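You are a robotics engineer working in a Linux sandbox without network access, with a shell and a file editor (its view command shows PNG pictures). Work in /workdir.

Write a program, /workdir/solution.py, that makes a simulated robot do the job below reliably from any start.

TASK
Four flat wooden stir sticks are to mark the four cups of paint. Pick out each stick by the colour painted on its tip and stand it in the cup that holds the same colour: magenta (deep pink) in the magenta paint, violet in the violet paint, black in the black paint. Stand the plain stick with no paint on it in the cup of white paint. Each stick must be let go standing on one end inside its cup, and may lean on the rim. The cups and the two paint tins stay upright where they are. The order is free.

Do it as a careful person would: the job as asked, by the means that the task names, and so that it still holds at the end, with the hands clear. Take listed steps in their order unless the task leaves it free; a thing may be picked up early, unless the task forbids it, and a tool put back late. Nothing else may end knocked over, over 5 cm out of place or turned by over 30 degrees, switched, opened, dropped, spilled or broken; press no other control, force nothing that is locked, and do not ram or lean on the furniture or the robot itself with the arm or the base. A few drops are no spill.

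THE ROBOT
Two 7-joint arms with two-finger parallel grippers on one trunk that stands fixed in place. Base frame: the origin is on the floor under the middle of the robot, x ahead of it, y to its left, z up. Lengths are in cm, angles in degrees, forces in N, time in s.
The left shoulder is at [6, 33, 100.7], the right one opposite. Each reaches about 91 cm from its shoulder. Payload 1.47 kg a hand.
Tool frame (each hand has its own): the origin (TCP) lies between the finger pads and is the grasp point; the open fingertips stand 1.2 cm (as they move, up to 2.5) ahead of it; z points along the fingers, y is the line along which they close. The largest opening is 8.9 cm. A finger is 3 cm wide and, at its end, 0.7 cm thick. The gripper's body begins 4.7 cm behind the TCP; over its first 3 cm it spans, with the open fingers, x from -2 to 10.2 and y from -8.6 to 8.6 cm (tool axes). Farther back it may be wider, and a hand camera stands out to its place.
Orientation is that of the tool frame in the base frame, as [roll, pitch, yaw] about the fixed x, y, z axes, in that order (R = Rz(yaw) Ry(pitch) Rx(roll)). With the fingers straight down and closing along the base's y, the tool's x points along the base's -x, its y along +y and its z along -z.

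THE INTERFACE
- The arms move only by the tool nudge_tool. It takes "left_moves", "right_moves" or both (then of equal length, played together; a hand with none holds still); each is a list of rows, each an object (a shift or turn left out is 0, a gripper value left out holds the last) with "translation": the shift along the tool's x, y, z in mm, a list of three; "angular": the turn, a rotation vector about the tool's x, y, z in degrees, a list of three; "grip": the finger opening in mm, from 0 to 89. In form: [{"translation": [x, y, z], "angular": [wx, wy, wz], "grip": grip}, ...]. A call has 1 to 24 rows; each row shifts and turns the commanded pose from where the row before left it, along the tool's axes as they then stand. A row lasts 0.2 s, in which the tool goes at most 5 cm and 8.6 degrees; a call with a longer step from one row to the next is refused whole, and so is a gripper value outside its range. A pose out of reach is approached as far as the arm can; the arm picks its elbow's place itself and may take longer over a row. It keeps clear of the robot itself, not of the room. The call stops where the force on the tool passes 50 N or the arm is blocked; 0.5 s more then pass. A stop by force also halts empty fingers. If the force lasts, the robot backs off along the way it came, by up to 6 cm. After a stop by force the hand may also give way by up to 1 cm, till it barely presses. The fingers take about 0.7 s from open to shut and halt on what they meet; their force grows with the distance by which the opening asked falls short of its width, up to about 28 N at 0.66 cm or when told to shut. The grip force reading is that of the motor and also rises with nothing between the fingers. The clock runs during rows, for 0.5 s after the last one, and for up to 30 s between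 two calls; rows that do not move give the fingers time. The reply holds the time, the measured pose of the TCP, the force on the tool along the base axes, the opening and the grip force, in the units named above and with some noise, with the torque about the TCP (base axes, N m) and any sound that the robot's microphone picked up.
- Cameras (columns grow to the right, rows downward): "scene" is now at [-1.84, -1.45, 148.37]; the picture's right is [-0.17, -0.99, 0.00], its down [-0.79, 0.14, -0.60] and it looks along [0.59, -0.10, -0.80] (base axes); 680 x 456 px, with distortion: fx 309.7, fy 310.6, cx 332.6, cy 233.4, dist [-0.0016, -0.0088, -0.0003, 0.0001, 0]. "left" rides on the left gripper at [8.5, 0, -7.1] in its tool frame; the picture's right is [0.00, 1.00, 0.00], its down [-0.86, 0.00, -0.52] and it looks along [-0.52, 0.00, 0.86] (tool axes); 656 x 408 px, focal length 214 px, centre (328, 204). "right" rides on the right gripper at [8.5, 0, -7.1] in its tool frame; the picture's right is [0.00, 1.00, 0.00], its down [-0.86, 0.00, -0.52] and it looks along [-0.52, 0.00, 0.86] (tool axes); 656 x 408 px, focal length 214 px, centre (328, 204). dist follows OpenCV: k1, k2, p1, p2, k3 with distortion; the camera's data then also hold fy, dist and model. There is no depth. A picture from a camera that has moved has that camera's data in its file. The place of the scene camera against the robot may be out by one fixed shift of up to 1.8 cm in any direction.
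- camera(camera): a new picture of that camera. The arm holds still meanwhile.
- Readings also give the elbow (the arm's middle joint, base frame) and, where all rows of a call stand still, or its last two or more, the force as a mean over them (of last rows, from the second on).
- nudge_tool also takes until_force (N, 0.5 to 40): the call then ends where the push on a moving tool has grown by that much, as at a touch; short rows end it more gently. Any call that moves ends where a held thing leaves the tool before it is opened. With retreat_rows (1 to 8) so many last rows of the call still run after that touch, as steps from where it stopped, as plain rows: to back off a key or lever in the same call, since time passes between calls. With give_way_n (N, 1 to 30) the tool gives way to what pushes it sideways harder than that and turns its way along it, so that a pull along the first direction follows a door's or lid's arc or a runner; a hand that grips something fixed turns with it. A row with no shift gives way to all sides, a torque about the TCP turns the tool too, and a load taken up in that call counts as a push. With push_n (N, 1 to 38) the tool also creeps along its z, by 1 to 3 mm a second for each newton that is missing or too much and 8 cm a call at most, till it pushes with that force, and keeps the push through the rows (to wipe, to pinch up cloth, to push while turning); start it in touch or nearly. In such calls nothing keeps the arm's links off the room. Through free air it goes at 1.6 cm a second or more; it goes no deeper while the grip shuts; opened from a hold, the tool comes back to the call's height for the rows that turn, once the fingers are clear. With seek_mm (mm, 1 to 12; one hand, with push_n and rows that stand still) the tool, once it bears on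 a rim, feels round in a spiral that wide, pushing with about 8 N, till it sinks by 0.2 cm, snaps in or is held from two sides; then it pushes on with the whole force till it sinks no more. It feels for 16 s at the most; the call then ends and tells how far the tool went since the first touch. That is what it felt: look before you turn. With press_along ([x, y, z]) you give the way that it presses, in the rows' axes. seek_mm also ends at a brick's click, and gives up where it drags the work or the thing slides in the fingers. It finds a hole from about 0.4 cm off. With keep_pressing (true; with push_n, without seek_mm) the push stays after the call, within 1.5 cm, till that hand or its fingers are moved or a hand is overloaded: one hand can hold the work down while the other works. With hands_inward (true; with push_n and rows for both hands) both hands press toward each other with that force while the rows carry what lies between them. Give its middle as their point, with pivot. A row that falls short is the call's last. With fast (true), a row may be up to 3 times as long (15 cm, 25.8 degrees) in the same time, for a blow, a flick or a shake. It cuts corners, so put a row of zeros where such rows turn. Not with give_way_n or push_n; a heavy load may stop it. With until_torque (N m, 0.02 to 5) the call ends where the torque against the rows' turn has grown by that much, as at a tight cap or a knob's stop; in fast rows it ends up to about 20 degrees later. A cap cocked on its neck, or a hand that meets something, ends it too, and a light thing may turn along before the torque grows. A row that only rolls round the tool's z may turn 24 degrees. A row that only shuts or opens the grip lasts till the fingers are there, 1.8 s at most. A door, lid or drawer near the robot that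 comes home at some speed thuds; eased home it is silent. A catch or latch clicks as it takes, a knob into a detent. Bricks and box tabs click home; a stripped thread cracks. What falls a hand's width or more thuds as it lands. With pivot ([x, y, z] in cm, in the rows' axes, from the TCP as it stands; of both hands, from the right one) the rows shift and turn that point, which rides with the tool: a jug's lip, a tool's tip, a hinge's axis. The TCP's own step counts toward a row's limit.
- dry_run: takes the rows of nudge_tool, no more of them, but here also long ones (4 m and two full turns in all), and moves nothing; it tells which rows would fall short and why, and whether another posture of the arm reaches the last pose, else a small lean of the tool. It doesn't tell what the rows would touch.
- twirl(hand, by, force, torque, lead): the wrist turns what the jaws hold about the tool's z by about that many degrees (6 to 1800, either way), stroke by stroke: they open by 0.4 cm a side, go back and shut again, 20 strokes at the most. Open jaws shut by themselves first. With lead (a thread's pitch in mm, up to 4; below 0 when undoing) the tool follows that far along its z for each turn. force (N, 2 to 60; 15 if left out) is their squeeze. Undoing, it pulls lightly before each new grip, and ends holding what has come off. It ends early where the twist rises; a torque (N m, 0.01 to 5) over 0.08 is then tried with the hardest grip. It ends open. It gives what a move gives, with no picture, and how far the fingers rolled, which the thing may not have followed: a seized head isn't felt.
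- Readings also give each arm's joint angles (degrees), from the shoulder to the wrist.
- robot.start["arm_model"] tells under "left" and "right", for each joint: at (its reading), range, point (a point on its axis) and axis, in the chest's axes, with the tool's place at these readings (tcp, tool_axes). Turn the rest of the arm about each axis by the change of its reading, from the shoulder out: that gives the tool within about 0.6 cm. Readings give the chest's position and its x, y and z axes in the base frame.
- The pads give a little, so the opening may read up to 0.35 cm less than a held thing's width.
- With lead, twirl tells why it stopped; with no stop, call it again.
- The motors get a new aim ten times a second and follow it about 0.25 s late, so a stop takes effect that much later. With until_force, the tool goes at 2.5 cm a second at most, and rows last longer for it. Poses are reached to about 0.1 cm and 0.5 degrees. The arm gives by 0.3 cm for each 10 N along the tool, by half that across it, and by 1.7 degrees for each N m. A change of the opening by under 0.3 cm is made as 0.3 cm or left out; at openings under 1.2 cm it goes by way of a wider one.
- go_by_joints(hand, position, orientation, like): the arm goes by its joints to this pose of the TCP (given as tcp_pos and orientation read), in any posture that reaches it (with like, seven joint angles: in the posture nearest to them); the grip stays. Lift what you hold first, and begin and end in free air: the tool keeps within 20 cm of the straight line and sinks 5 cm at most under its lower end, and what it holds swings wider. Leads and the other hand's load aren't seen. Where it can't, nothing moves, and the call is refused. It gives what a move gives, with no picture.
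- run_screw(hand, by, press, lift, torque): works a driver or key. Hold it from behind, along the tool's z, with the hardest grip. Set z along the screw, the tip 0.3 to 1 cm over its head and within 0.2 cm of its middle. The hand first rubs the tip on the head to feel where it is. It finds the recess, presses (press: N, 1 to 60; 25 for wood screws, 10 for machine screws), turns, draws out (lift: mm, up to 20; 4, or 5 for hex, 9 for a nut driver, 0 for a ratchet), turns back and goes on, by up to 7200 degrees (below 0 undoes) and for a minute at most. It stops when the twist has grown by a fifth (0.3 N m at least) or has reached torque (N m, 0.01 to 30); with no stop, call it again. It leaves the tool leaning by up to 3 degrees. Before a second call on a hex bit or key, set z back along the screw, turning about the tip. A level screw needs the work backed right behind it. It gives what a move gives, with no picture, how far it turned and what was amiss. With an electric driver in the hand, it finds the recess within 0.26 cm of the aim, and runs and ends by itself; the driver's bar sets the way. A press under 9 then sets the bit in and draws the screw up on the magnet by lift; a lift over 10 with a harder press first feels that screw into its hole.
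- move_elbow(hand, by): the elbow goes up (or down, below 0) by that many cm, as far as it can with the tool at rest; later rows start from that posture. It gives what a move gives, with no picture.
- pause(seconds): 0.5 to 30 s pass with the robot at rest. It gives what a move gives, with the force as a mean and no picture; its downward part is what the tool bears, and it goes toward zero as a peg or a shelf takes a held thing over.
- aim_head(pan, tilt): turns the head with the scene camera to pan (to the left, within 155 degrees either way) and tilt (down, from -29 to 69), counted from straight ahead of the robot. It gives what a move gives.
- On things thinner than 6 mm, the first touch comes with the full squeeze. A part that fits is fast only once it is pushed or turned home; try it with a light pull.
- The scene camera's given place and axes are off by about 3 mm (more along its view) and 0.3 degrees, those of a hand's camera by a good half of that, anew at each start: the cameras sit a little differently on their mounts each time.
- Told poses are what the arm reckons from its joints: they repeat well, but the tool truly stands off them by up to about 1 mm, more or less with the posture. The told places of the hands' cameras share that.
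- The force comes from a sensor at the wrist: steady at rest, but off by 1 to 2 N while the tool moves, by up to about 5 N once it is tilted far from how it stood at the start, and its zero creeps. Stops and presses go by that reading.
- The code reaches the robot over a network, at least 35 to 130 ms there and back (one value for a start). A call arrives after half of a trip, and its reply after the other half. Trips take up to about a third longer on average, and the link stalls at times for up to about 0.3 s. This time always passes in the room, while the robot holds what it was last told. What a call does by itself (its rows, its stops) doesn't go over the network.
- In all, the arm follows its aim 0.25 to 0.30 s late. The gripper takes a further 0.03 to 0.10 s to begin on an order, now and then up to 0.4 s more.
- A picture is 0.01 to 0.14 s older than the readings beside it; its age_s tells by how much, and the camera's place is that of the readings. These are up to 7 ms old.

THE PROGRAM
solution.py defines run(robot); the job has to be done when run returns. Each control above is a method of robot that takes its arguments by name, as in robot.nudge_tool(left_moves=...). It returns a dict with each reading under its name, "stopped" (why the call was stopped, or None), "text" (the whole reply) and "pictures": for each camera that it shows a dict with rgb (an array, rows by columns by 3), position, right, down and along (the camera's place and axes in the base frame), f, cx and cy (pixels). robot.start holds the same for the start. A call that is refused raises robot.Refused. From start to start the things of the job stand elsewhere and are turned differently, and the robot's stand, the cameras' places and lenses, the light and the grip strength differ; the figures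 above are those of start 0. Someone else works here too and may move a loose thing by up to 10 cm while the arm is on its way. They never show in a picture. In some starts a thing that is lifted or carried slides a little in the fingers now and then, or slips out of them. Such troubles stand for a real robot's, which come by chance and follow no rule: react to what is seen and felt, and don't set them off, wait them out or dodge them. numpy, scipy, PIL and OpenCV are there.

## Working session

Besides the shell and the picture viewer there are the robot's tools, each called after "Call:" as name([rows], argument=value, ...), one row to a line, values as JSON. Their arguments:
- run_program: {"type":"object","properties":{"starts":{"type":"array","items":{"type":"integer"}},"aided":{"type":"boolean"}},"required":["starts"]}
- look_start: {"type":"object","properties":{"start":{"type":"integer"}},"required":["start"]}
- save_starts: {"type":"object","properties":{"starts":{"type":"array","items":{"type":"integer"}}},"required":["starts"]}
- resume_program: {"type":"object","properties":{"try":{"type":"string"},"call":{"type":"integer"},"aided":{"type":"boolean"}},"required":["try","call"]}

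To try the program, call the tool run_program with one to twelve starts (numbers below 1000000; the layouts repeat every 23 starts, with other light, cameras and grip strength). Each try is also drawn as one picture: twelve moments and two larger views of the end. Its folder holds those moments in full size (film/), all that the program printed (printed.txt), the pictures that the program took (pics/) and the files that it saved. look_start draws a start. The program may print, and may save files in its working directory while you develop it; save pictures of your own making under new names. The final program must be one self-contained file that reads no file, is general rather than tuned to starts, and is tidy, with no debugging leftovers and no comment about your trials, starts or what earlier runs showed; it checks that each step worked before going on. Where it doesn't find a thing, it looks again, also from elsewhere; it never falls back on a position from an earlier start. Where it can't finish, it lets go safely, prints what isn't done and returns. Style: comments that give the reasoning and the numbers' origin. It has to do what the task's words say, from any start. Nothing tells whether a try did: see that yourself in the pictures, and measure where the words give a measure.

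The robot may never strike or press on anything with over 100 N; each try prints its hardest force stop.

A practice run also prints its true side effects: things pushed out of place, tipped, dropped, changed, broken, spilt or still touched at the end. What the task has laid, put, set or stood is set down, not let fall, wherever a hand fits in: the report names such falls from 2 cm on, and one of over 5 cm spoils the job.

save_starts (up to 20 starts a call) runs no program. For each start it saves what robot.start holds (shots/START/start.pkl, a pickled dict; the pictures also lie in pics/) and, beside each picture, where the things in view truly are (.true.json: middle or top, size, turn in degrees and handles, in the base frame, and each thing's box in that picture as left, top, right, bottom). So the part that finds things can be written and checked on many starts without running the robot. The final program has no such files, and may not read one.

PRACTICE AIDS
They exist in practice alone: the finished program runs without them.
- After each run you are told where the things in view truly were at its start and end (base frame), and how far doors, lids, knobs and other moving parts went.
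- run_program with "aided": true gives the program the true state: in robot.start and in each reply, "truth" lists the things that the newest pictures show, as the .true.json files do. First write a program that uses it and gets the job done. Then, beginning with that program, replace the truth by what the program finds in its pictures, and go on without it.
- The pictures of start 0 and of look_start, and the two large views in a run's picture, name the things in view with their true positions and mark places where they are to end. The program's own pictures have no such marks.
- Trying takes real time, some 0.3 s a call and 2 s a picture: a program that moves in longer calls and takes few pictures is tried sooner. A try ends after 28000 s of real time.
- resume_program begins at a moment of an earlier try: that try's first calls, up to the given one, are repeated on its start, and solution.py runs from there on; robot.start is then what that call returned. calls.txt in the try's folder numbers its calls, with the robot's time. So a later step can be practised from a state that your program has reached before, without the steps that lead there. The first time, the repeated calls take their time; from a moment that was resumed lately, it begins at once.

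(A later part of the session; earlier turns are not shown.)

```bash
cd /workdir; ls; wc -l src/*.py; cat dev/mk.sh; cat dev/tail.py; cat runs/009_start0/printed.txt | grep -v '^$' | head -150
```

```text
__pycache__
dev
pics
runs
shots
solution.py
src
start0
   80 src/a_head.py
   67 src/b_view.py
  125 src/c_round.py
  210 src/d_stick.py
  183 src/e_arm.py
  288 src/f_job.py
  953 total
#!/bin/bash
# usage: mk.sh [extra dev files]   (no args "final" -> clean)
cd /workdir
if [ "$1" = final ]; then cat src/*.py > solution.py; else cat src/*.py dev/tail.py "$@" > solution.py; fi
python -m py_compile solution.py && wc -l solution.py


# ======== development logging (not part of the final file)
import pickle as _pk, time as _time, traceback as _tb
np.set_printoptions(precision=2,suppress=True,linewidth=200)
LOG=[]; TRUTH={}
NAME={'magenta':'magenta-tipped stir stick','violet':'violet-tipped stir stick','black':'black-tipped stir stick','white':'spare stir stick'}
def _sd(s): return '%s sc %.2f c %s yaw %.1f rise %.1f'%(s.paint,s.score,s.centre,bearing(s.along),np.degrees(np.arcsin(np.clip(s.along[2],-1,1))))
def _err(s,paint):
    t=TRUTH.get(NAME[paint])
    return '' if not t else ' ERR %s true yaw %s tilt %s'%(s.centre-t['centre'],t['yaw'],t['tilt'])
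def _look(self):
    import sys
    rep=self.robot.camera(camera=self.hand); pic=rep['pictures'][self.hand]
    for t in rep.get('truth') or []: TRUTH[t['name']]=t
    f=sys._getframe(1)
    LOG.append(dict(tag=f.f_code.co_name,cam=self.hand,pic=pic,truth=rep.get('truth'),read={k:v for k,v in self.readings.items() if k not in('pictures','truth','text')}))
    return View(pic,self.tcp,self.rotation,self.opening)
Arm.look=_look
def _wrap(cls,name,after):
    old=getattr(cls,name)
    def new(self,*a,**k):
        try: r=old(self,*a,**k)
        except Trouble as e:
            print('   !',name,e,'pic',len(LOG)-1); raise
        after(self,r,*a,**k); return r
    setattr(cls,name,new)
def _mv(s,r,pose,step=3.5,touch=None):
    if VERBOSE or r or touch==1.0: print(f"   t={s.readings['t']} {s.hand} move step {step} touch {touch}->{r} at {s.tcp} err {s.tcp-pose.tcp} az {pose.azimuth:.0f} pitch {pose.pitch:.0f} q={np.round(s.readings[s.hand+'_joint angles']).astype(int)} el={s.readings[s.hand+'_elbow']} F={s.readings[s.hand+'_contact_force']} w={s.opening}")
_wrap(Arm,'move',_mv)
_wrap(Job,'measure_stick',lambda s,r,p,v: print('  stick',len(LOG)-1,_sd(r),_err(r,p)))
def _h(s,r,v):
    w=s.held.moved(s.arm.rotation,s.arm.tcp); print('  held',len(LOG)-1,'tool',s.held.centre,'slant %.1f'%np.degrees(np.arctan(s.held.along[0]/s.held.along[2])),_sd(w),_err(w,w.paint))
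_wrap(Job,'measure_held',_h)
def _c(s,r,p,v):
    t=TRUTH.get(f'cup of {p} paint'); print('  cup',len(LOG)-1,p,s.cups[p].foot,'shift %.2f'%r,'' if not t else 'ERR %s'%(s.cups[p].foot[:2]-t['centre'][:2]))
_wrap(Job,'measure_cup',_c)
def _s(s,r):
    print('SURVEY',len(LOG)-1,'table %.1f'%s.table,'tins',*[t.foot[:2] for t in s.tins],'cups',*[(k,c.foot[:2],float(c.level)) for k,c in s.cups.items()],'placed',s.placed,'decoys',len(s.decoys))
    for p,k in s.sticks.items(): print('    ',_sd(k),_err(k,p))
_wrap(Job,'survey',_s)
_wrap(Job,'choose_grasp',lambda s,r,p: print('GRASP',p,r[0].hand,r[1]))
_wrap(Job,'setting_azimuth',lambda s,r,a,h: print('  azimuth',a.hand,r))
_wrap(Job,'stand',lambda s,r,p: print('STOOD',len(LOG)-1,_sd(s.sticks[p]),_err(s.sticks[p],p)))
_run=run
VERBOSE=False
def run(robot):
    t=_time.time()
    try: _run(robot)
    except Exception: print(_tb.format_exc())
    print('REAL %.0f s'%(_time.time()-t))
    _pk.dump(LOG,open('log.pkl','wb')); print('\n'*3000)
   t=8.9 left move step 3.5 touch None->False at [ 47.09   7.91 112.  ] err [ 0.09 -0.09  0.  ] az 0 pitch 68 q=[  7 -15  26 113  -6  63  35] el=[2.62, 31.1, 130.2] F=[0.5, 0.7, -0.4] w=8.88
   t=11.0 left move step 3.5 touch None->False at [ 46.94  32.14 111.89] err [-0.06  0.14 -0.11] az 0 pitch 68 q=[  3 -30  -1 128  -1  61   2] el=[-4.32, 33.6, 128.59] F=[-0.1, 0.8, 0.6] w=8.88
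   t=13.2 right move step 3.5 touch None->False at [ 47.12 -14.93 111.95] err [ 0.12  0.07 -0.05] az 0 pitch 68 q=[ 14 -21  12 120  -6  62  28] el=[0.09, -33.4, 129.9] F=[0.4, -0.2, 0.2] w=8.88
   t=15.5 right move step 3.5 touch None->False at [ 46.96 -40.01 112.06] err [-0.04 -0.01  0.06] az 0 pitch 68 q=[  7 -30 -14 127  -5  61  -5] el=[-4.19, -35.6, 128.61] F=[0.0, -0.1, 0.1] w=8.88
SURVEY 3 table 76.2 tins [ 53.2 -42. ] [55.4 30.2] cups ('magenta', array([53.4, 17.2]), 2.5) ('black', array([53. ,  3.6]), 3.0) ('violet', array([ 53. , -11.8]), 2.5) ('white', array([ 53.2, -29.2]), 5.0) placed set() decoys 0
     magenta sc 0.84 c [54.8  31.57 87.68] yaw 0.4 rise -0.4  ERR [-0.2   0.07 -0.22] true yaw 0.0 tilt 0
     violet sc 0.78 c [ 52.68 -40.61  87.87] yaw 0.8 rise 0.5  ERR [-0.32 -0.11 -0.03] true yaw 0.0 tilt 0
     black sc 0.83 c [55.28 27.5  87.74] yaw 0.5 rise -0.4  ERR [-0.02 -0.   -0.16] true yaw 0.0 tilt 0
     white sc 0.82 c [ 53.24 -44.63  87.77] yaw 179.9 rise 0.3  ERR [-0.06 -0.13 -0.13] true yaw 0.0 tilt 0
  azimuth right 0
GRASP violet right Grasp(end=-1, slant=46, inset=1.8, deep=True, opening=3.3)
   t=26.5 right move step 3.5 touch None->False at [ 44.22 -40.74 105.71] err [ 0.03 -0.02  0.01] az 1 pitch 46 q=[  4 -49 -18 160  -8  25  -9] el=[-12.89, -35.81, 123.62] F=[-0.1, -0.3, -0.5] w=3.32
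  stick 4 violet sc 0.81 c [ 52.66 -40.56  87.9 ] yaw 0.2 rise 0.0  ERR [-0.34 -0.06 -0.  ] true yaw 0.0 tilt 0
   t=33.0 right move step 0.8 touch 3.0->False at [ 44.   -40.57  91.57] err [-0.16  0.02  0.04] az 0 pitch 46 q=[ 10 -30 -32 174  -9  -9 -15] el=[-3.91, -37.6, 128.4] F=[0.2, -0.6, 0.1] w=3.32
  stick 5 violet sc 0.85 c [ 52.77 -40.54  87.81] yaw 0.4 rise 0.0  ERR [-0.23 -0.04 -0.09] true yaw 0.0 tilt 0
   t=34.6 right move step 0.8 touch 3.0->False at [ 44.25 -40.61  89.47] err [-0.02 -0.01  0.03] az 0 pitch 46 q=[ 16 -23 -37 174  -9 -17 -15] el=[-0.4, -38.1, 129.29] F=[-0.1, -0.2, -0.2] w=3.32
   t=36.4 right move step 0.2 touch 3.0->False at [ 44.29 -40.57  88.36] err [ 0.02  0.03 -0.08] az 0 pitch 46 q=[ 22 -20 -43 174 -11 -20 -14] el=[1.38, -38.7, 129.49] F=[0.2, -0.3, -0.3] w=3.32
   t=38.6 right move step 1.0 touch None->False at [ 44.25 -40.56  91.37] err [-0.03  0.01  0.02] az 0 pitch 46 q=[ 11 -28 -32 174  -9 -10 -14] el=[-3.19, -37.7, 128.59] F=[-0.2, -0.5, -0.1] w=1.81
   t=40.3 right move step 2.5 touch None->False at [ 44.27 -40.54 105.75] err [-0.01  0.03  0.05] az 0 pitch 46 q=[  3 -49 -18 159  -8  25  -9] el=[-12.67, -35.61, 123.71] F=[-0.4, -0.5, -0.1] w=1.81
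  azimuth right 0
   t=43.7 right move step 2.5 touch None->False at [ 51.1  -11.9  105.64] err [ 0.01 -0.1  -0.06] az 0 pitch 104 q=[14 15 10 82  3 96 24] el=[18.1, -28.98, 127.61] F=[-0.5, -0.1, -1.1] w=1.81
  held 6 tool [5.76 0.03 6.54] slant 46.5 violet sc 0.77 c [ 55.17 -11.9   97.93] yaw 1.1 rise -57.0  ERR [-0.23 -0.1  -0.07] true yaw 1.0 tilt 57
  cup 6 violet [ 53.  -11.7  76.2] shift 0.10 ERR [0. 0.]
   t=47.1 right move step 0.8 touch 3.0->False at [ 51.15 -11.8   98.76] err [ 0.04 -0.11 -0.01] az 0 pitch 104 q=[15 16 10 92  3 85 24] el=[18.21, -28.88, 127.51] F=[-0.6, 0.0, -0.5] w=1.81
  held 7 tool [5.7  0.07 6.54] slant 46.5 violet sc 0.75 c [ 55.13 -11.94  91.06] yaw -0.1 rise -57.2  ERR [-0.27 -0.14 -0.04] true yaw 0.0 tilt 58
  cup 7 violet [ 53.  -11.7  76.2] shift 0.00 ERR [0. 0.]
   t=49.7 right move step 0.8 touch 3.0->False at [ 46.62 -11.61  98.76] err [-0.05  0.06  0.01] az 0 pitch 104 q=[ 15   8  10 103   5  82  24] el=[14.51, -29.81, 129.0] F=[-0.4, -0.3, -0.6] w=1.81
   t=53.0 right move step 0.8 touch 3.0->False at [ 46.69 -11.71  91.89] err [ 0.02 -0.04  0.04] az 0 pitch 104 q=[ 15  11  10 110   4  72  24] el=[15.89, -29.4, 128.5] F=[-0.2, 0.2, -0.2] w=1.81
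   t=60.5 right move step 0.05 touch 1.0->True at [ 46.63 -11.71  90.39] err [-0.04 -0.04  0.64] az 0 pitch 104 q=[ 15  11  10 112   4  69  24] el=[16.19, -29.21, 128.4] F=[-0.1, -0.2, -0.1] w=1.81
  cup 8 violet [ 52.9 -11.8  76.2] shift 0.14 ERR [-0.1 -0.1]
   t=63.0 right move step 1.5 touch None->False at [ 45.42 -11.69  95.46] err [0.01 0.02 0.01] az 0 pitch 104 q=[ 15   6  11 110   5  76  24] el=[13.79, -29.9, 129.21] F=[-0.6, -0.1, -0.3] w=3.28
   t=64.4 right move step 3.5 touch None->False at [ 49.91 -11.77 105.66] err [ 0.   -0.06 -0.04] az 0 pitch 104 q=[15 13 10 84  3 95 24] el=[17.09, -29.2, 128.1] F=[-0.2, -0.6, -0.3] w=3.28
STOOD 9 violet sc 0.77 c [ 50.53 -11.82  82.54] yaw 0.8 rise -52.1  ERR [-0.07 -0.12  0.14] true yaw 1.0 tilt 52
   t=65.3 right move step 2.0 touch None->False at [ 49.91 -11.71 105.69] err [ 0.    0.06 -0.01] az 0 pitch 104 q=[15 13 10 84  3 95 24] el=[17.11, -29.2, 128.0] F=[-0.9, -0.1, 0.2] w=3.28
   t=67.7 right move step 3.5 touch None->False at [ 46.96 -39.97 112.13] err [-0.04  0.03  0.13] az 0 pitch 68 q=[  1 -29 -10 126  -2  61  -8] el=[-3.81, -34.1, 128.79] F=[-0.2, -0.3, -0.2] w=3.28
  azimuth left 0
GRASP black left Grasp(end=-1, slant=46, inset=1.8, deep=True, opening=3.3)
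   t=73.1 left move step 3.5 touch None->False at [ 46.87  27.44 105.76] err [0.08 0.02 0.06] az 1 pitch 46 q=[  1 -42   9 157  -4  21  13] el=[-9.69, 32.39, 126.0] F=[0.5, 0.6, -0.6] w=3.28
  stick 10 black sc 0.84 c [55.29 27.5  87.73] yaw 0.3 rise 0.0  ERR [-0.01 -0.   -0.17] true yaw 0.0 tilt 0
   t=79.8 left move step 0.8 touch 3.0->False at [46.67 27.34 91.37] err [-0.12 -0.11  0.01] az 0 pitch 46 q=[-18 -22  28 170  -5 -14  19] el=[0.2, 28.49, 129.51] F=[0.6, 0.7, -0.2] w=3.28
  stick 11 black sc 0.86 c [55.29 27.44 87.93] yaw 0.5 rise 0.0  ERR [-0.01 -0.06  0.03] true yaw 0.0 tilt 0
   t=81.3 left move step 0.8 touch 3.0->False at [46.85 27.43 89.48] err [ 0.05  0.06 -0.09] az 0 pitch 46 q=[-27 -18  38 171  -2 -20  17] el=[2.9, 27.81, 129.89] F=[0.3, 0.7, -0.3] w=3.28
   t=82.8 left move step 0.2 touch 3.0->False at [46.73 27.38 88.66] err [-0.07  0.01  0.09] az 0 pitch 46 q=[-29 -16  41 171   0 -21  15] el=[3.98, 27.89, 129.98] F=[0.1, 1.1, -0.5] w=3.28
   t=85.0 left move step 1.0 touch None->False at [46.76 27.4  91.65] err [ 0.03  0.02 -0.02] az 0 pitch 46 q=[-15 -23  24 170  -7 -13  19] el=[-0.1, 29.2, 129.59] F=[0.4, 0.8, -0.7] w=1.81
   t=86.8 left move step 2.5 touch None->False at [ 46.74  27.22 105.72] err [ 0.01 -0.16  0.02] az 0 pitch 46 q=[  2 -42   7 157  -5  22  14] el=[-9.71, 32.9, 126.01] F=[0.4, 0.9, -0.5] w=1.81
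  azimuth left 0
   t=89.6 left move step 2.5 touch None->False at [ 51.15   3.78 105.63] err [ 0.06  0.18 -0.07] az 0 pitch 104 q=[13 25 24 70 -2 98 36] el=[21.99, 27.23, 125.1] F=[0.3, -0.5, -0.1] w=1.81
  held 12 tool [ 5.77 -0.02  6.79] slant 45.7 black sc 0.77 c [55.17  3.84 97.68] yaw 2.0 rise -57.8  ERR [ 0.07  0.04 -0.22] true yaw 1.0 tilt 57
  cup 12 black [53.2  3.8 76.2] shift 0.28 ERR [0.2 0.1]
   t=93.0 left move step 0.8 touch 3.0->False at [51.2   3.7  98.83] err [-0.06 -0.02 -0.13] az 0 pitch 103 q=[12 24 24 82 -2 87 35] el=[21.71, 27.62, 125.4] F=[-0.3, -0.4, 0.0] w=1.81
  held 13 tool [ 5.55 -0.04  6.25] slant 47.9 black sc 0.73 c [55.15  3.76 91.46] yaw 1.9 rise -55.5  ERR [-0.05 -0.04  0.26] true yaw 1.0 tilt 57
  cup 13 black [53.3  3.8 76.2] shift 0.10 ERR [0.3 0.1]
   t=95.4 left move step 0.8 touch 3.0->False at [47.25  3.69 98.52] err [ 0.03 -0.   -0.01] az 0 pitch 105 q=[11 18 25 91  1 85 35] el=[19.11, 28.21, 127.0] F=[0.1, -0.6, -0.9] w=1.81
   t=98.8 left move step 0.8 touch 3.0->False at [47.27  3.66 91.63] err [ 0.05 -0.03  0.  ] az 0 pitch 105 q=[11 21 24 99  0 74 34] el=[20.3, 28.01, 126.29] F=[-0.3, -0.3, -0.2] w=1.81
   t=103.8 left move step 0.05 touch 1.0->True at [47.13  3.67 90.63] err [-0.09 -0.02  1.1 ] az 0 pitch 105 q=[ 11  22  24 100   0  73  34] el=[20.59, 27.9, 126.09] F=[0.2, -0.8, -0.1] w=1.81
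  cup 14 black [53.2  3.7 76.2] shift 0.14 ERR [0.2 0. ]
   t=106.2 left move step 1.5 touch None->False at [45.98  3.67 95.78] err [0.07 0.   0.09] az -0 pitch 106 q=[11 17 24 97  2 80 35] el=[18.48, 28.3, 127.3] F=[-0.1, -0.4, 0.0] w=3.28
   t=107.6 left move step 3.5 touch None->False at [ 50.42   3.65 105.55] err [ 0.01 -0.02 -0.15] az -0 pitch 106 q=[ 14  26  24  69  -1 100  36] el=[22.1, 26.99, 124.99] F=[-0.5, -0.5, -0.3] w=3.28
STOOD 15 black sc 0.77 c [50.63  3.71 82.71] yaw -0.1 rise -51.0  ERR [ 0.13 -0.09  0.31] true yaw 1.0 tilt 51
   t=108.5 left move step 2.0 touch None->False at [ 50.38   3.61 105.78] err [-0.04 -0.04  0.08] az -0 pitch 106 q=[ 14  26  24  68  -1 100  36] el=[22.1, 26.99, 124.99] F=[-0.3, -0.7, 0.1] w=3.28
   t=110.9 left move step 3.5 touch None->False at [ 46.98  31.99 112.08] err [-0.02 -0.01  0.08] az 0 pitch 68 q=[ -3 -30   3 127   2  61   0] el=[-4.32, 32.2, 128.61] F=[0.5, -0.1, 0.4] w=3.28
  azimuth right -20
GRASP white right Grasp(end=-1, slant=66, inset=3.0, deep=False, opening=3.3)
   t=121.3 right move step 3.5 touch None->False at [ 57.4  -44.58 105.76] err [0.03 0.06 0.06] az 180 pitch 66 q=[-10  38  -1  47  -4 119 168] el=[27.81, -36.91, 120.57] F=[-0.6, -0.7, -0.3] w=3.28
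  stick 16 white sc 0.84 c [ 53.21 -44.56  87.85] yaw -180.0 rise 0.0  ERR [-0.09 -0.06 -0.05] true yaw 0.0 tilt 0
   t=127.0 right move step 0.8 touch 3.0->False at [ 57.49 -44.64  93.56] err [ 0.15 -0.08 -0.06] az -180 pitch 66 q=[ -9  34  -2  74  -4  96 169] el=[26.31, -36.5, 122.19] F=[-0.4, -0.6, 0.1] w=3.28
  stick 17 white sc 0.86 c [ 53.12 -44.51  87.82] yaw -179.9 rise 0.0  ERR [-0.18 -0.01 -0.08] true yaw 0.0 tilt 0
   t=128.6 right move step 0.8 touch 3.0->False at [ 57.21 -44.42  91.68] err [-0.04  0.08  0.09] az -180 pitch 66 q=[-11  33   1  78  -4  93 170] el=[26.08, -36.87, 122.31] F=[-0.1, 0.0, 0.0] w=3.28
   t=133.7 right move step 0.05 touch 3.0->True at [ 57.2  -44.48  90.66] err [-0.05  0.02  0.87] az -180 pitch 66 q=[-11  34   0  78  -4  92 170] el=[26.42, -36.91, 121.99] F=[-0.2, -0.3, 0.7] w=3.28
   t=136.0 right move step 1.0 touch None->False at [ 57.15 -44.46  93.67] err [-0.06  0.03 -0.04] az 180 pitch 66 q=[-10  33   0  75  -4  96 170] el=[26.1, -36.68, 122.4] F=[-0.4, 0.2, -0.1] w=1.81
   t=137.6 right move step 2.5 touch None->False at [ 57.22 -44.52 105.63] err [ 0.01 -0.03 -0.07] az 180 pitch 66 q=[-10  37  -2  48  -4 118 168] el=[27.58, -36.77, 120.9] F=[-0.1, -0.1, -0.7] w=1.81
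  azimuth right -20
   t=144.1 right move step 2.5 touch None->False at [ 55.26 -29.97 105.68] err [-0.04 -0.01 -0.02] az -20 pitch 124 q=[-11  37  17  51   4 123  26] el=[27.68, -35.71, 120.89] F=[-0.5, -0.3, -0.4] w=1.81
  held 18 tool [2.66 0.09 4.46] slant 62.9 white sc 0.81 c [ 55.01 -29.97 100.5 ] yaw -19.2 rise -60.6  ERR [ 0.01 -0.17 -0.3 ] true yaw 162.0 tilt 58
  cup 18 white [ 53.  -29.2  76.2] shift 0.20 ERR [-0.2 -0.1]
   t=148.7 right move step 0.8 touch 3.0->False at [ 55.09 -29.87  96.26] err [ 0.11 -0.03  0.05] az -20 pitch 120 q=[-13  30  16  77   3 101  23] el=[25.0, -35.89, 123.41] F=[-0.4, 0.0, 0.0] w=1.81
  held 19 tool [2.53 0.12 4.33] slant 64.1 white sc 0.77 c [ 55.06 -29.98  91.24] yaw -19.7 rise -56.0  ERR [-0.04 -0.18 -0.16] true yaw 161.0 tilt 54
  cup 19 white [ 53.2 -29.2  76.2] shift 0.20 ERR [ 0.  -0.1]
   t=151.2 right move step 0.8 touch 3.0->False at [ 51.06 -28.33  96.09] err [-0.05  0.    0.05] az -20 pitch 122 q=[-14  23  17  89   6  98  23] el=[21.89, -35.31, 125.79] F=[-0.5, -0.2, -0.2] w=1.81
   t=154.6 right move step 0.8 touch 3.0->False at [ 51.1  -28.32  89.02] err [-0.01  0.01 -0.12] az -20 pitch 122 q=[-13  26  16  96   5  88  22] el=[23.29, -35.59, 124.79] F=[-0.7, -0.5, -0.1] w=1.81
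   t=162.3 right move step 0.05 touch 1.0->True at [ 51.2  -28.33  87.51] err [0.09 0.   0.47] az -20 pitch 122 q=[-13  27  16  97   5  86  22] el=[23.9, -35.6, 124.43] F=[-0.3, -0.2, 0.2] w=1.81
  cup 20 white [ 53.4 -29.3  76.2] shift 0.22 ERR [ 0.2 -0.2]
   t=164.8 right move step 1.5 touch None->False at [ 50.03 -27.99  92.65] err [-0.02 -0.08  0.09] az -20 pitch 122 q=[-13  22  16  96   6  92  22] el=[21.61, -35.1, 126.01] F=[-0.4, -0.5, -0.1] w=3.23
   t=166.2 right move step 3.5 touch None->False at [ 54.36 -29.41 105.66] err [ 0.08  0.04 -0.04] az -20 pitch 122 q=[-11  31  16  60   5 118  26] el=[25.51, -35.4, 123.1] F=[-0.2, -0.3, -0.6] w=3.23
STOOD 21 white sc 0.77 c [ 51.73 -28.64  83.52] yaw -19.8 rise -55.8  ERR [ 0.83 -0.44  1.12] true yaw 161.0 tilt 52
   t=167.1 right move step 2.0 touch None->False at [ 54.37 -29.42 105.64] err [ 0.01 -0.01 -0.06] az -20 pitch 122 q=[-11  32  16  60   5 118  26] el=[25.5, -35.4, 123.02] F=[0.1, -0.1, -0.4] w=3.23
   t=169.6 right move step 3.5 touch None->False at [ 46.92 -40.02 112.03] err [-0.08 -0.02  0.03] az 0 pitch 68 q=[-17 -29   4 126   8  62 -16] el=[-3.11, -29.89, 128.9] F=[-0.4, -0.3, -0.2] w=3.23
  azimuth left 0
GRASP magenta left Grasp(end=-1, slant=46, inset=1.8, deep=True, opening=3.3)
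   t=175.5 left move step 3.5 touch None->False at [ 46.32  31.52 105.75] err [0.01 0.01 0.05] az 0 pitch 46 q=[  4 -44  -1 159  -8  22   9] el=[-10.61, 34.1, 125.39] F=[0.5, 0.8, -0.5] w=3.23
  stick 22 magenta sc 0.84 c [54.78 31.56 87.66] yaw 0.3 rise 0.0  ERR [-0.22  0.06 -0.24] true yaw 0.0 tilt 0
   t=182.1 left move step 0.8 touch 3.0->False at [46.17 31.46 91.29] err [-0.11 -0.05 -0.01] az 0 pitch 46 q=[ -8 -22   8 172  -9 -15  11] el=[0.11, 31.4, 129.8] F=[0.3, 0.9, 0.0] w=3.23
  stick 23 magenta sc 0.86 c [54.78 31.46 87.88] yaw 0.3 rise 0.0  ERR [-0.22 -0.04 -0.02] true yaw 0.0 tilt 0
   t=183.6 left move step 0.8 touch 3.0->False at [46.31 31.4  89.56] err [ 0.02 -0.01  0.05] az 0 pitch 46 q=[-13 -17  15 172  -6 -20   9] el=[2.71, 30.81, 130.21] F=[0.2, 0.9, -0.1] w=3.23
   t=185.4 left move step 0.2 touch 3.0->False at [46.3  31.37 88.52] err [ 0.01 -0.04  0.01] az 0 pitch 46 q=[-16 -14  19 172  -3 -24   7] el=[4.39, 30.8, 130.28] F=[0.0, 0.7, 0.0] w=3.23
   t=187.7 left move step 1.0 touch None->False at [46.27 31.45 91.49] err [-0.03  0.04 -0.03] az 0 pitch 46 q=[ -8 -22   8 172 -10 -14  12] el=[-0.19, 31.4, 129.81] F=[0.6, 0.9, -0.4] w=1.81
   t=189.5 left move step 2.5 touch None->False at [ 46.26  31.35 105.72] err [-0.04 -0.06  0.02] az 0 pitch 46 q=[  4 -44  -2 159  -8  22   9] el=[-10.59, 34.4, 125.41] F=[0.7, 1.2, -0.2] w=1.81
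  azimuth left 0
   t=192.2 left move step 2.5 touch None->False at [ 51.48  17.2  105.68] err [-0.01  0.   -0.02] az 0 pitch 104 q=[11 12  7 86  3 95 18] el=[16.9, 30.21, 128.31] F=[-0.4, -0.2, -0.2] w=1.81
  held 24 tool [5.85 0.01 6.66] slant 47.3 magenta sc 0.73 c [55.63 17.2  97.85] yaw 0.7 rise -56.1  ERR [-0.07  0.   -0.15] true yaw 0.0 tilt 57
  cup 24 magenta [53.5 17.1 76.2] shift 0.14 ERR [ 0.2 -0.2]
   t=195.7 left move step 0.8 touch 3.0->False at [51.69 17.16 98.94] err [ 0.03  0.07 -0.01] az 0 pitch 105 q=[11 14  7 95  3 86 17] el=[17.6, 30.1, 127.99] F=[0.0, -0.6, -0.1] w=1.81
  held 25 tool [5.81 0.04 6.57] slant 47.6 magenta sc 0.74 c [55.67 17.1  91.13] yaw 1.0 rise -56.9  ERR [-0.13 -0.   -0.07] true yaw 0.0 tilt 58
  cup 25 magenta [53.6 17.1 76.2] shift 0.10 ERR [ 0.3 -0.2]
   t=198.3 left move step 0.8 touch 3.0->False at [47.35 17.06 98.9 ] err [ 0.02 -0.03  0.02] az 0 pitch 105 q=[ 11   6   8 104   4  84  18] el=[14.0, 30.71, 129.31] F=[-0.1, -0.4, 0.0] w=1.81
   t=201.6 left move step 0.8 touch 3.0->False at [47.26 17.11 92.03] err [-0.07  0.02  0.05] az 0 pitch 105 q=[ 12   9   8 112   4  73  18] el=[15.31, 30.4, 128.93] F=[-0.5, -0.3, -0.4] w=1.81
   t=208.9 left move step 0.05 touch 1.0->True at [47.26 17.1  90.63] err [-0.07  0.01  0.75] az 0 pitch 105 q=[ 12  10   8 114   4  71  17] el=[15.7, 30.31, 128.7] F=[-0.3, -0.7, 0.0] w=1.81
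  cup 26 magenta [53.4 17.2 76.2] shift 0.22 ERR [ 0.1 -0.1]
   t=211.3 left move step 1.5 touch None->False at [46.03 17.08 95.66] err [-0.01 -0.02 -0.02] az 0 pitch 105 q=[ 12   4   8 112   4  78  18] el=[13.21, 30.8, 129.49] F=[-0.3, -0.7, 0.1] w=3.28
   t=212.7 left move step 3.5 touch None->False at [ 50.57  17.06 105.73] err [ 0.03 -0.04  0.03] az 0 pitch 105 q=[11 12  7 86  3 96 18] el=[16.71, 30.21, 128.29] F=[-0.4, -0.9, -0.1] w=3.28
STOOD 27 magenta sc 0.75 c [50.88 17.08 82.48] yaw 2.8 rise -51.7  ERR [-0.02 -0.02  0.08] true yaw 0.0 tilt 52
   t=213.7 left move step 2.0 touch None->False at [ 50.56  17.05 105.7 ] err [-0.01 -0.01 -0.03] az 0 pitch 105 q=[11 12  7 86  3 97 19] el=[16.71, 30.21, 128.29] F=[-0.3, -0.5, -0.2] w=3.28
   t=215.4 left move step 3.5 touch None->False at [ 47.02  31.99 111.92] err [ 0.02 -0.01 -0.08] az 0 pitch 68 q=[  4 -30  -2 127  -2  61   3] el=[-4.1, 34.0, 128.69] F=[0.3, 0.6, -0.1] w=3.28
   t=219.4 left move step 3.5 touch None->False at [ 46.96   7.97 112.04] err [-0.04 -0.03  0.04] az 0 pitch 68 q=[  9 -16  24 113  -6  62  36] el=[2.42, 31.29, 130.2] F=[0.2, 0.6, 0.1] w=8.84
   t=221.4 left move step 3.5 touch None->False at [ 47.01  31.99 111.98] err [ 0.01 -0.01 -0.02] az 0 pitch 68 q=[  4 -30  -2 128  -2  60   3] el=[-4.29, 33.92, 128.61] F=[0.5, 0.4, -0.1] w=8.84
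   t=223.7 right move step 3.5 touch None->False at [ 46.96 -14.9  111.99] err [-0.04  0.1  -0.01] az 0 pitch 68 q=[ 14 -22  12 120  -6  62  28] el=[-0.11, -33.31, 129.82] F=[-0.2, -0.9, 0.0] w=8.88
   t=226.0 right move step 3.5 touch None->False at [ 47.08 -40.09 111.95] err [ 0.08 -0.09 -0.05] az 0 pitch 68 q=[  7 -30 -14 126  -4  61  -6] el=[-3.91, -35.39, 128.7] F=[-0.2, -0.5, 0.5] w=8.88
SURVEY 31 table 76.2 tins [ 53.2 -42. ] [55.4 30. ] cups ('magenta', array([53.4, 17.2]), 2.5) ('black', array([53. ,  3.6]), 3.0) ('violet', array([ 53. , -11.8]), 2.5) ('white', array([ 53.2, -29.2]), 5.0) placed {'magenta', 'violet', 'black', 'white'} decoys 0
     violet sc 0.71 c [ 50.51 -11.85  82.44] yaw 1.6 rise -52.2  ERR [-0.09 -0.15  0.04] true yaw 1.0 tilt 52
     black sc 0.70 c [50.53  3.62 82.42] yaw 1.2 rise -50.7  ERR [ 0.03 -0.18  0.02] true yaw 1.0 tilt 51
     white sc 0.70 c [ 50.9  -28.26  82.6 ] yaw -17.9 rise -51.7  ERR [-0.   -0.06  0.2 ] true yaw 161.0 tilt 52
     magenta sc 0.70 c [50.8  17.08 82.35] yaw 1.7 rise -52.1  ERR [-0.1  -0.02 -0.05] true yaw 0.0 tilt 52
All four sticks stand in their cups.
REAL 337 s
```

```bash
cd /workdir; cat src/a_head.py src/b_view.py src/c_round.py
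```

```text
"""Stand four stir sticks in the cups of paint that match their tips.

A stick is pinched by its edges near one end, with the fingers slanted against
it.  Tipping the hand then points the stick down at nearly the lean in which it
rests in a cup, so that it can be set on the cup's floor and let go there.
Everything is measured with the hand cameras, and again just before each touch.

Lengths are in cm, angles in degrees, forces in N, all in the base frame.
"""
from dataclasses import dataclass, replace
from itertools import product

import cv2
import numpy as np
from scipy.spatial.transform import Rotation

# Sizes of the things.  Their places, and the table's height, are measured.
STICK_LENGTH, STICK_WIDTH, STICK_THICKNESS = 15.0, 1.8, 0.2
TIN_RADIUS, TIN_HEIGHT = 5.4, 11.8
CUP_HEIGHT, CUP_RIM_RADIUS, CUP_FOOT_RADIUS = 7.1, 3.5, 2.5
CUP_FLOOR = 0.4                     # inner floor above the table
PAINTS = ("magenta", "violet", "black", "white")    # "white" also names the plain stick

# A stick rests with its foot against one wall and its face on the opposite rim, which
# makes 38 degrees from upright.  It is set down 0.5 cm short of both, so as not to shove
# the light cup, and has only that little way to settle.
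REST_LEAN, REST_FOOT = 38.0, 2.15
SET_LEAN, SET_FOOT = 32.5, 1.65

AREA_LOW, AREA_HIGH = (28.0, -70.0), (78.0, 56.0)   # where the arms can work
SURE = 0.5                          # least score of a stick; clear ones get 0.65 to 0.9

# The gripper, in tool axes.
FINGER_TIP = 2.47                   # nearly shut fingers end this far ahead of the TCP
FINGER_HALF = 1.5                   # half a finger's breadth
FULLY_OPEN = 8.9
UP = np.array([0.0, 0.0, 1.0])


class Trouble(Exception):
    """A step didn't work out: the hand withdraws, and the job looks again."""


def unit(v):
    return v / np.linalg.norm(v, axis=-1, keepdims=True)


def heading(angle):
    return np.array([np.cos(np.radians(angle)), np.sin(np.radians(angle)), 0.0])


def bearing(v):
    return float(np.degrees(np.arctan2(v[1], v[0])))


def wrap(angle):
    return (angle + 180.0) % 360.0 - 180.0


def gripper_boxes(opening):
    """Boxes (low corner, high corner) round the hand, in tool axes."""
    boxes = [((-13.0, -13.0, -31.0), (13.0, 13.0, -19.0)),  # wrist, whichever way it is bent
             ((-3.8, -5.0, -19.0), (3.8, 5.0, -8.0)),       # body
             ((2.0, -2.3, -11.0), (10.2, 2.3, -4.7)),       # camera
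             ((-2.0, -5.0, -8.0), (2.0, 5.0, -4.7))]        # palm
    # The fingers swing on 5.5 cm links, so the tips draw back as they open.
    tip = FINGER_TIP - 5.5 + np.sqrt(5.5 ** 2 - (opening / 2 - 0.9) ** 2)
    # A finger thickens in steps from its 0.7 cm tip to its linkage.
    for thickness, front, back in ((4.1, 5.0, 11.0), (2.6, 3.6, 5.0), (1.4, 1.6, 3.6), (0.75, 0.0, 1.6)):
        for side in (-1, 1):
            inner, outer = side * opening / 2, side * (opening / 2 + thickness)
            boxes.append(((-FINGER_HALF, min(inner, outer), tip - back),
                          (FINGER_HALF, max(inner, outer), tip - front)))
    return np.array(boxes)


def corners(box):
    return np.array(list(product(*zip(*box))))


# ---------------------------------------------------------------- pictures

# Colours are kept as (brightness, red - green, yellow - blue).  Wood differs from the
# table in hue far more than in brightness, so the two hue parts count 2.5-fold.
HUE_GAIN = 2.5
OPPONENT = np.array([[1 / 3, 1 / 3, 1 / 3], [HUE_GAIN, -HUE_GAIN, 0],
                     [HUE_GAIN / 2, HUE_GAIN / 2, -HUE_GAIN]], np.float32)


class View:
    """A hand camera's picture, scaled so that the pale table top reads (1, 0, 0)."""

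    def __init__(self, picture, tcp, rotation, opening):
        self.origin = np.array(picture["position"], float)
        self.axes = np.array([picture["right"], picture["down"], picture["along"]], float)
        self.focal = float(picture["f"])
        self.centre = np.array([picture["cx"], picture["cy"]], float) - 0.5   # OpenCV's pixel middles
        rgb = picture["rgb"].astype(np.float32)

        # The hand's own fingers and palm hide the lower middle of the picture.
        free = np.ones(rgb.shape[:2], np.float32)
        for box in gripper_boxes(opening)[3:]:
            ahead = np.maximum(corners(box), (-np.inf, -np.inf, -6.5))      # the rest is behind the lens
            pixels = self.project(tcp + ahead @ rotation.T)
            cv2.fillConvexPoly(free, cv2.convexHull(np.round(pixels).astype(np.int32)), 0.0)
        free = cv2.erode(free, np.ones((5, 5)), borderValue=0)

        # The table is the largest pale, colourless thing in any of these views.
        pixels = rgb[::3, ::3][free[::3, ::3] > 0]
        brightness = pixels.mean(1)
        pale = (np.ptp(pixels, axis=1) < 0.25 * pixels.max(1)) & (brightness >= np.percentile(brightness, 60))
        white = np.median(pixels[pale] if pale.any() else pixels, axis=0)
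        self.image = np.dstack([cv2.GaussianBlur((rgb / white) @ OPPONENT.T, (0, 0), 0.6), free])

    def project(self, points):
        local = (points - self.origin) @ self.axes.T
        return self.centre + self.focal * local[..., :2] / np.maximum(local[..., 2:], 0.5)

    def at_pixels(self, pixels):
        """Colours at these pixels, and whether the view is free there."""
        flat = np.clip(pixels, -9, 9999).reshape(-1, 2).astype(np.float32)
        padded = np.concatenate([flat, np.zeros((-len(flat) % 1024, 2), np.float32)])
        values = cv2.remap(self.image, padded.reshape(-1, 1024, 2), None, cv2.INTER_LINEAR)
        values = values.reshape(-1, 4)[:len(flat)].reshape(*pixels.shape[:-1], 4)
        return values[..., :3], values[..., 3] > 0.99

    def at(self, points):
        return self.at_pixels(self.project(points))


def plane_grid(low, high, z, cell, pad=0):
    """Points of a level plane, with `pad` more cells all round; rows run along x, columns along y."""
    ticks = [low[k] + cell * np.arange(-pad, round((high[k] - low[k]) / cell) + 1 + pad) for k in (0, 1)]
    x, y = np.meshgrid(*ticks, indexing="ij")
    return np.dstack([x, y, np.full_like(x, z)])


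def peaks(score, radius, least):
    """Indices of a map's maxima that reach `least`, best first and `radius` cells apart."""
    score, found = score.copy(), []
    while score.max() >= least:
        row, column = np.unravel_index(score.argmax(), score.shape)
        score[max(row - radius, 0):row + radius + 1, max(column - radius, 0):column + radius + 1] = -np.inf
        found.append((row, column))
    return found


def paint_at(views, points):
    """The paint that covers a third of these points in some view, else "white".

    A lamp's glare whitens any paint but never darkens one, so one view is proof.
    """
    best, share = "white", 1 / 3
    for view in views:
        colour, free = view.at(points)
        light, red, yellow = np.moveaxis(colour, -1, 0)
        # Out of the glare they read (0.45, 1.2, 0), (0.4, 0.35, -0.6) and (0.2, 0, 0).
        for paint, match in (("magenta", (red > 0.5) & (np.abs(yellow) < 0.25)),
                             ("violet", (red > 0.12) & (yellow < -0.35)),
                             ("black", (light < 0.45) & (np.hypot(red, yellow) < 0.15))):
            if np.mean(match & free) > share:
                best, share = paint, np.mean(match & free)
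    return best


def table_height(views):
    """The level at which the views agree best: the table carries most of the pattern."""
    def agreement(z, cell):
        grid = plane_grid(AREA_LOW, AREA_HIGH, z, cell)
        slopes = []
        for view in views:
            colour, free = view.at(grid)
            # The views stand side by side, so only change along y tells of height.
            slope = np.gradient(cv2.GaussianBlur(colour, (0, 0), 0.3 / cell), cell, axis=1)
            free = cv2.erode(free.astype(np.float32), np.ones((int(2 / cell),) * 2))
            slopes.append(free[..., None] * slope / (np.linalg.norm(slope, axis=2, keepdims=True) + 0.05))
        return (sum(slopes) ** 2).sum() / sum((slope ** 2).sum() for slope in slopes)

    rough = max(np.arange(60.0, 92.0), key=lambda z: agreement(z, 0.4))
    return max(rough + np.arange(-1, 1.01, 0.2), key=lambda z: agreement(z, 0.25))


# ---------------------------------------------------------------- cups and tins

@dataclass
class Vessel:
    """A cup or a tin."""
    foot: np.ndarray                # middle of its base, on the table
    radius: float
    height: float
    paint: str = None
    level: float = None             # of the paint, above the table

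    def offset(self, points):
        """Level distance of points from the axis."""
        return np.linalg.norm(points[..., :2] - self.foot[:2], axis=-1)

    def distance(self, points):
        """Distance of points from the cylinder round it, below 0 inside."""
        out, over = self.offset(points) - self.radius, points[..., 2] - self.foot[2] - self.height
        return np.hypot(np.maximum(out, 0), np.maximum(over, 0)) + np.minimum(np.maximum(out, over), 0)

    def outline(self):
        """Points on that cylinder's top and wall."""
        rings = [(share * self.radius, self.height) for share in (0.3, 0.55, 0.8)]
        rings += [(self.radius, height) for height in np.arange(self.height, 0, -1.5)]
        ways = np.array([heading(angle) for angle in range(0, 360, 6)])
        return np.vstack([self.foot + radius * ways + height * UP for radius, height in rings])


def edges(view, grid, cell):
    """Weight (0 to 1), direction and visibility of the edges that a view shows on a plane.

    Faint edges (clear plastic, white paint on a pale table) count almost as much as strong
    ones, and glare that turns a dark surface bright doesn't change them.
    """
    colour, free = view.at(grid)
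    pixel = abs(grid[0, 0, 2] - view.origin[2]) / view.focal / cell     # its size in cells
    colour = cv2.GaussianBlur(colour * np.float32([1, 0.4, 0.4]), (0, 0), max(0.5, 0.6 * pixel))
    dx, dy = np.gradient(colour, axis=(0, 1))
    xx, yy, xy = (dx * dx).sum(2), (dy * dy).sum(2), (dx * dy).sum(2)
    strength = np.sqrt(xx + yy) + 1e-6
    window = np.ones((2 * round(max(1.0, 1.5 * pixel)) + 1,) * 2)
    # A crest stands above the strength beside it; a smooth patch of glare has none.
    beside = cv2.erode(strength, np.ones((len(window) + 2,) * 2))
    crest = (strength / cv2.dilate(strength, window)) ** 2 * (1 - beside / strength)
    grain = 0.015 / max(pixel, 0.7)     # slope that camera grain alone gives
    free = cv2.erode(free.astype(np.float32), window)
    return free * crest * strength / (strength + grain), np.arctan2(2 * xy, xx - yy) / 2, free


def ring_score(views, low, high, z, radii, cell):
    """For each place on a plane, how much of a ring round it shows edges that run along it."""
    pad = int(np.ceil(radii[-1] / cell)) + 2
    grid = plane_grid(low, high, z, cell, pad)
    dx, dy = np.mgrid[-pad:pad + 1, -pad:pad + 1].astype(np.float32)
    radius, angle = np.hypot(dx, dy) * cell, np.arctan2(dy, dx)
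    ring = np.maximum(0, 1 - np.abs(radius - np.clip(radius, radii[0], radii[-1])) / max(cell, 0.12))
    ring = (ring / ring.sum()).astype(np.float32)
    fields = [edges(view, grid, cell) for view in views]
    # Four harmonics add up to a test that passes edges within about 15 degrees of the ring.
    found = sum(cv2.filter2D(sum(weight * wave(k * turn) for weight, turn, _ in fields), -1, ring * wave(k * angle))
                for k in (2, 4, 6, 8) for wave in (np.cos, np.sin)) / 4
    # A blocked view doesn't spoil the others, but a single glimpse is not enough.
    seen = np.maximum(cv2.filter2D(sum(free for *_, free in fields), -1, ring), 0.75 * min(len(views), 2))
    return (found / seen)[pad:-pad, pad:-pad], grid[pad:-pad, pad:-pad]


def find_cups(views, table, low=AREA_LOW, high=AREA_HIGH, levels=np.arange(1.5, 6.6, 0.5), cell=0.2):
    """Cups, best first: a rim with the edge of the paint at one of these levels below it."""
    rim, grid = ring_score(views, low, high, table + CUP_HEIGHT, [CUP_RIM_RADIUS], cell)
    radii = np.interp(levels, [0, CUP_HEIGHT], [CUP_FOOT_RADIUS, CUP_RIM_RADIUS]) - 0.12    # inside the wall
    discs = np.array([ring_score(views, low, high, table + level, [radius], cell)[0]
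                      for level, radius in zip(levels, radii)])
    cups = []
    for index in peaks(rim + discs.max(0), round(6 / cell), 0.24):      # clutter scores up to 0.2, cups 0.4 to 0.7
        foot, level = np.append(grid[index][:2], table), levels[discs.argmax(0)[index]]
        paint = paint_at(views, plane_grid(foot - 1.6, foot + 1.6, table + level, 0.3))
        cups.append(Vessel(foot, CUP_RIM_RADIUS, CUP_HEIGHT, paint, level))
    return cups


def find_tins(views, table):
    """The two tins, by the grooves round their lids."""
    # The lid lies a little under the rim, and the table's height may be 0.4 cm off.
    scores, grids = zip(*(ring_score(views, AREA_LOW, AREA_HIGH, table + TIN_HEIGHT + dz, [3.6, TIN_RADIUS], 0.2)
                          for dz in (-0.9, -0.45, 0.0)))
    score = np.max(scores, 0)
    return [Vessel(np.append(grids[0][index][:2], table), TIN_RADIUS, TIN_HEIGHT)
            for index in peaks(score, 50, 0.055)[:2]]       # clutter scores about 0.03, lids 0.08 or more
```

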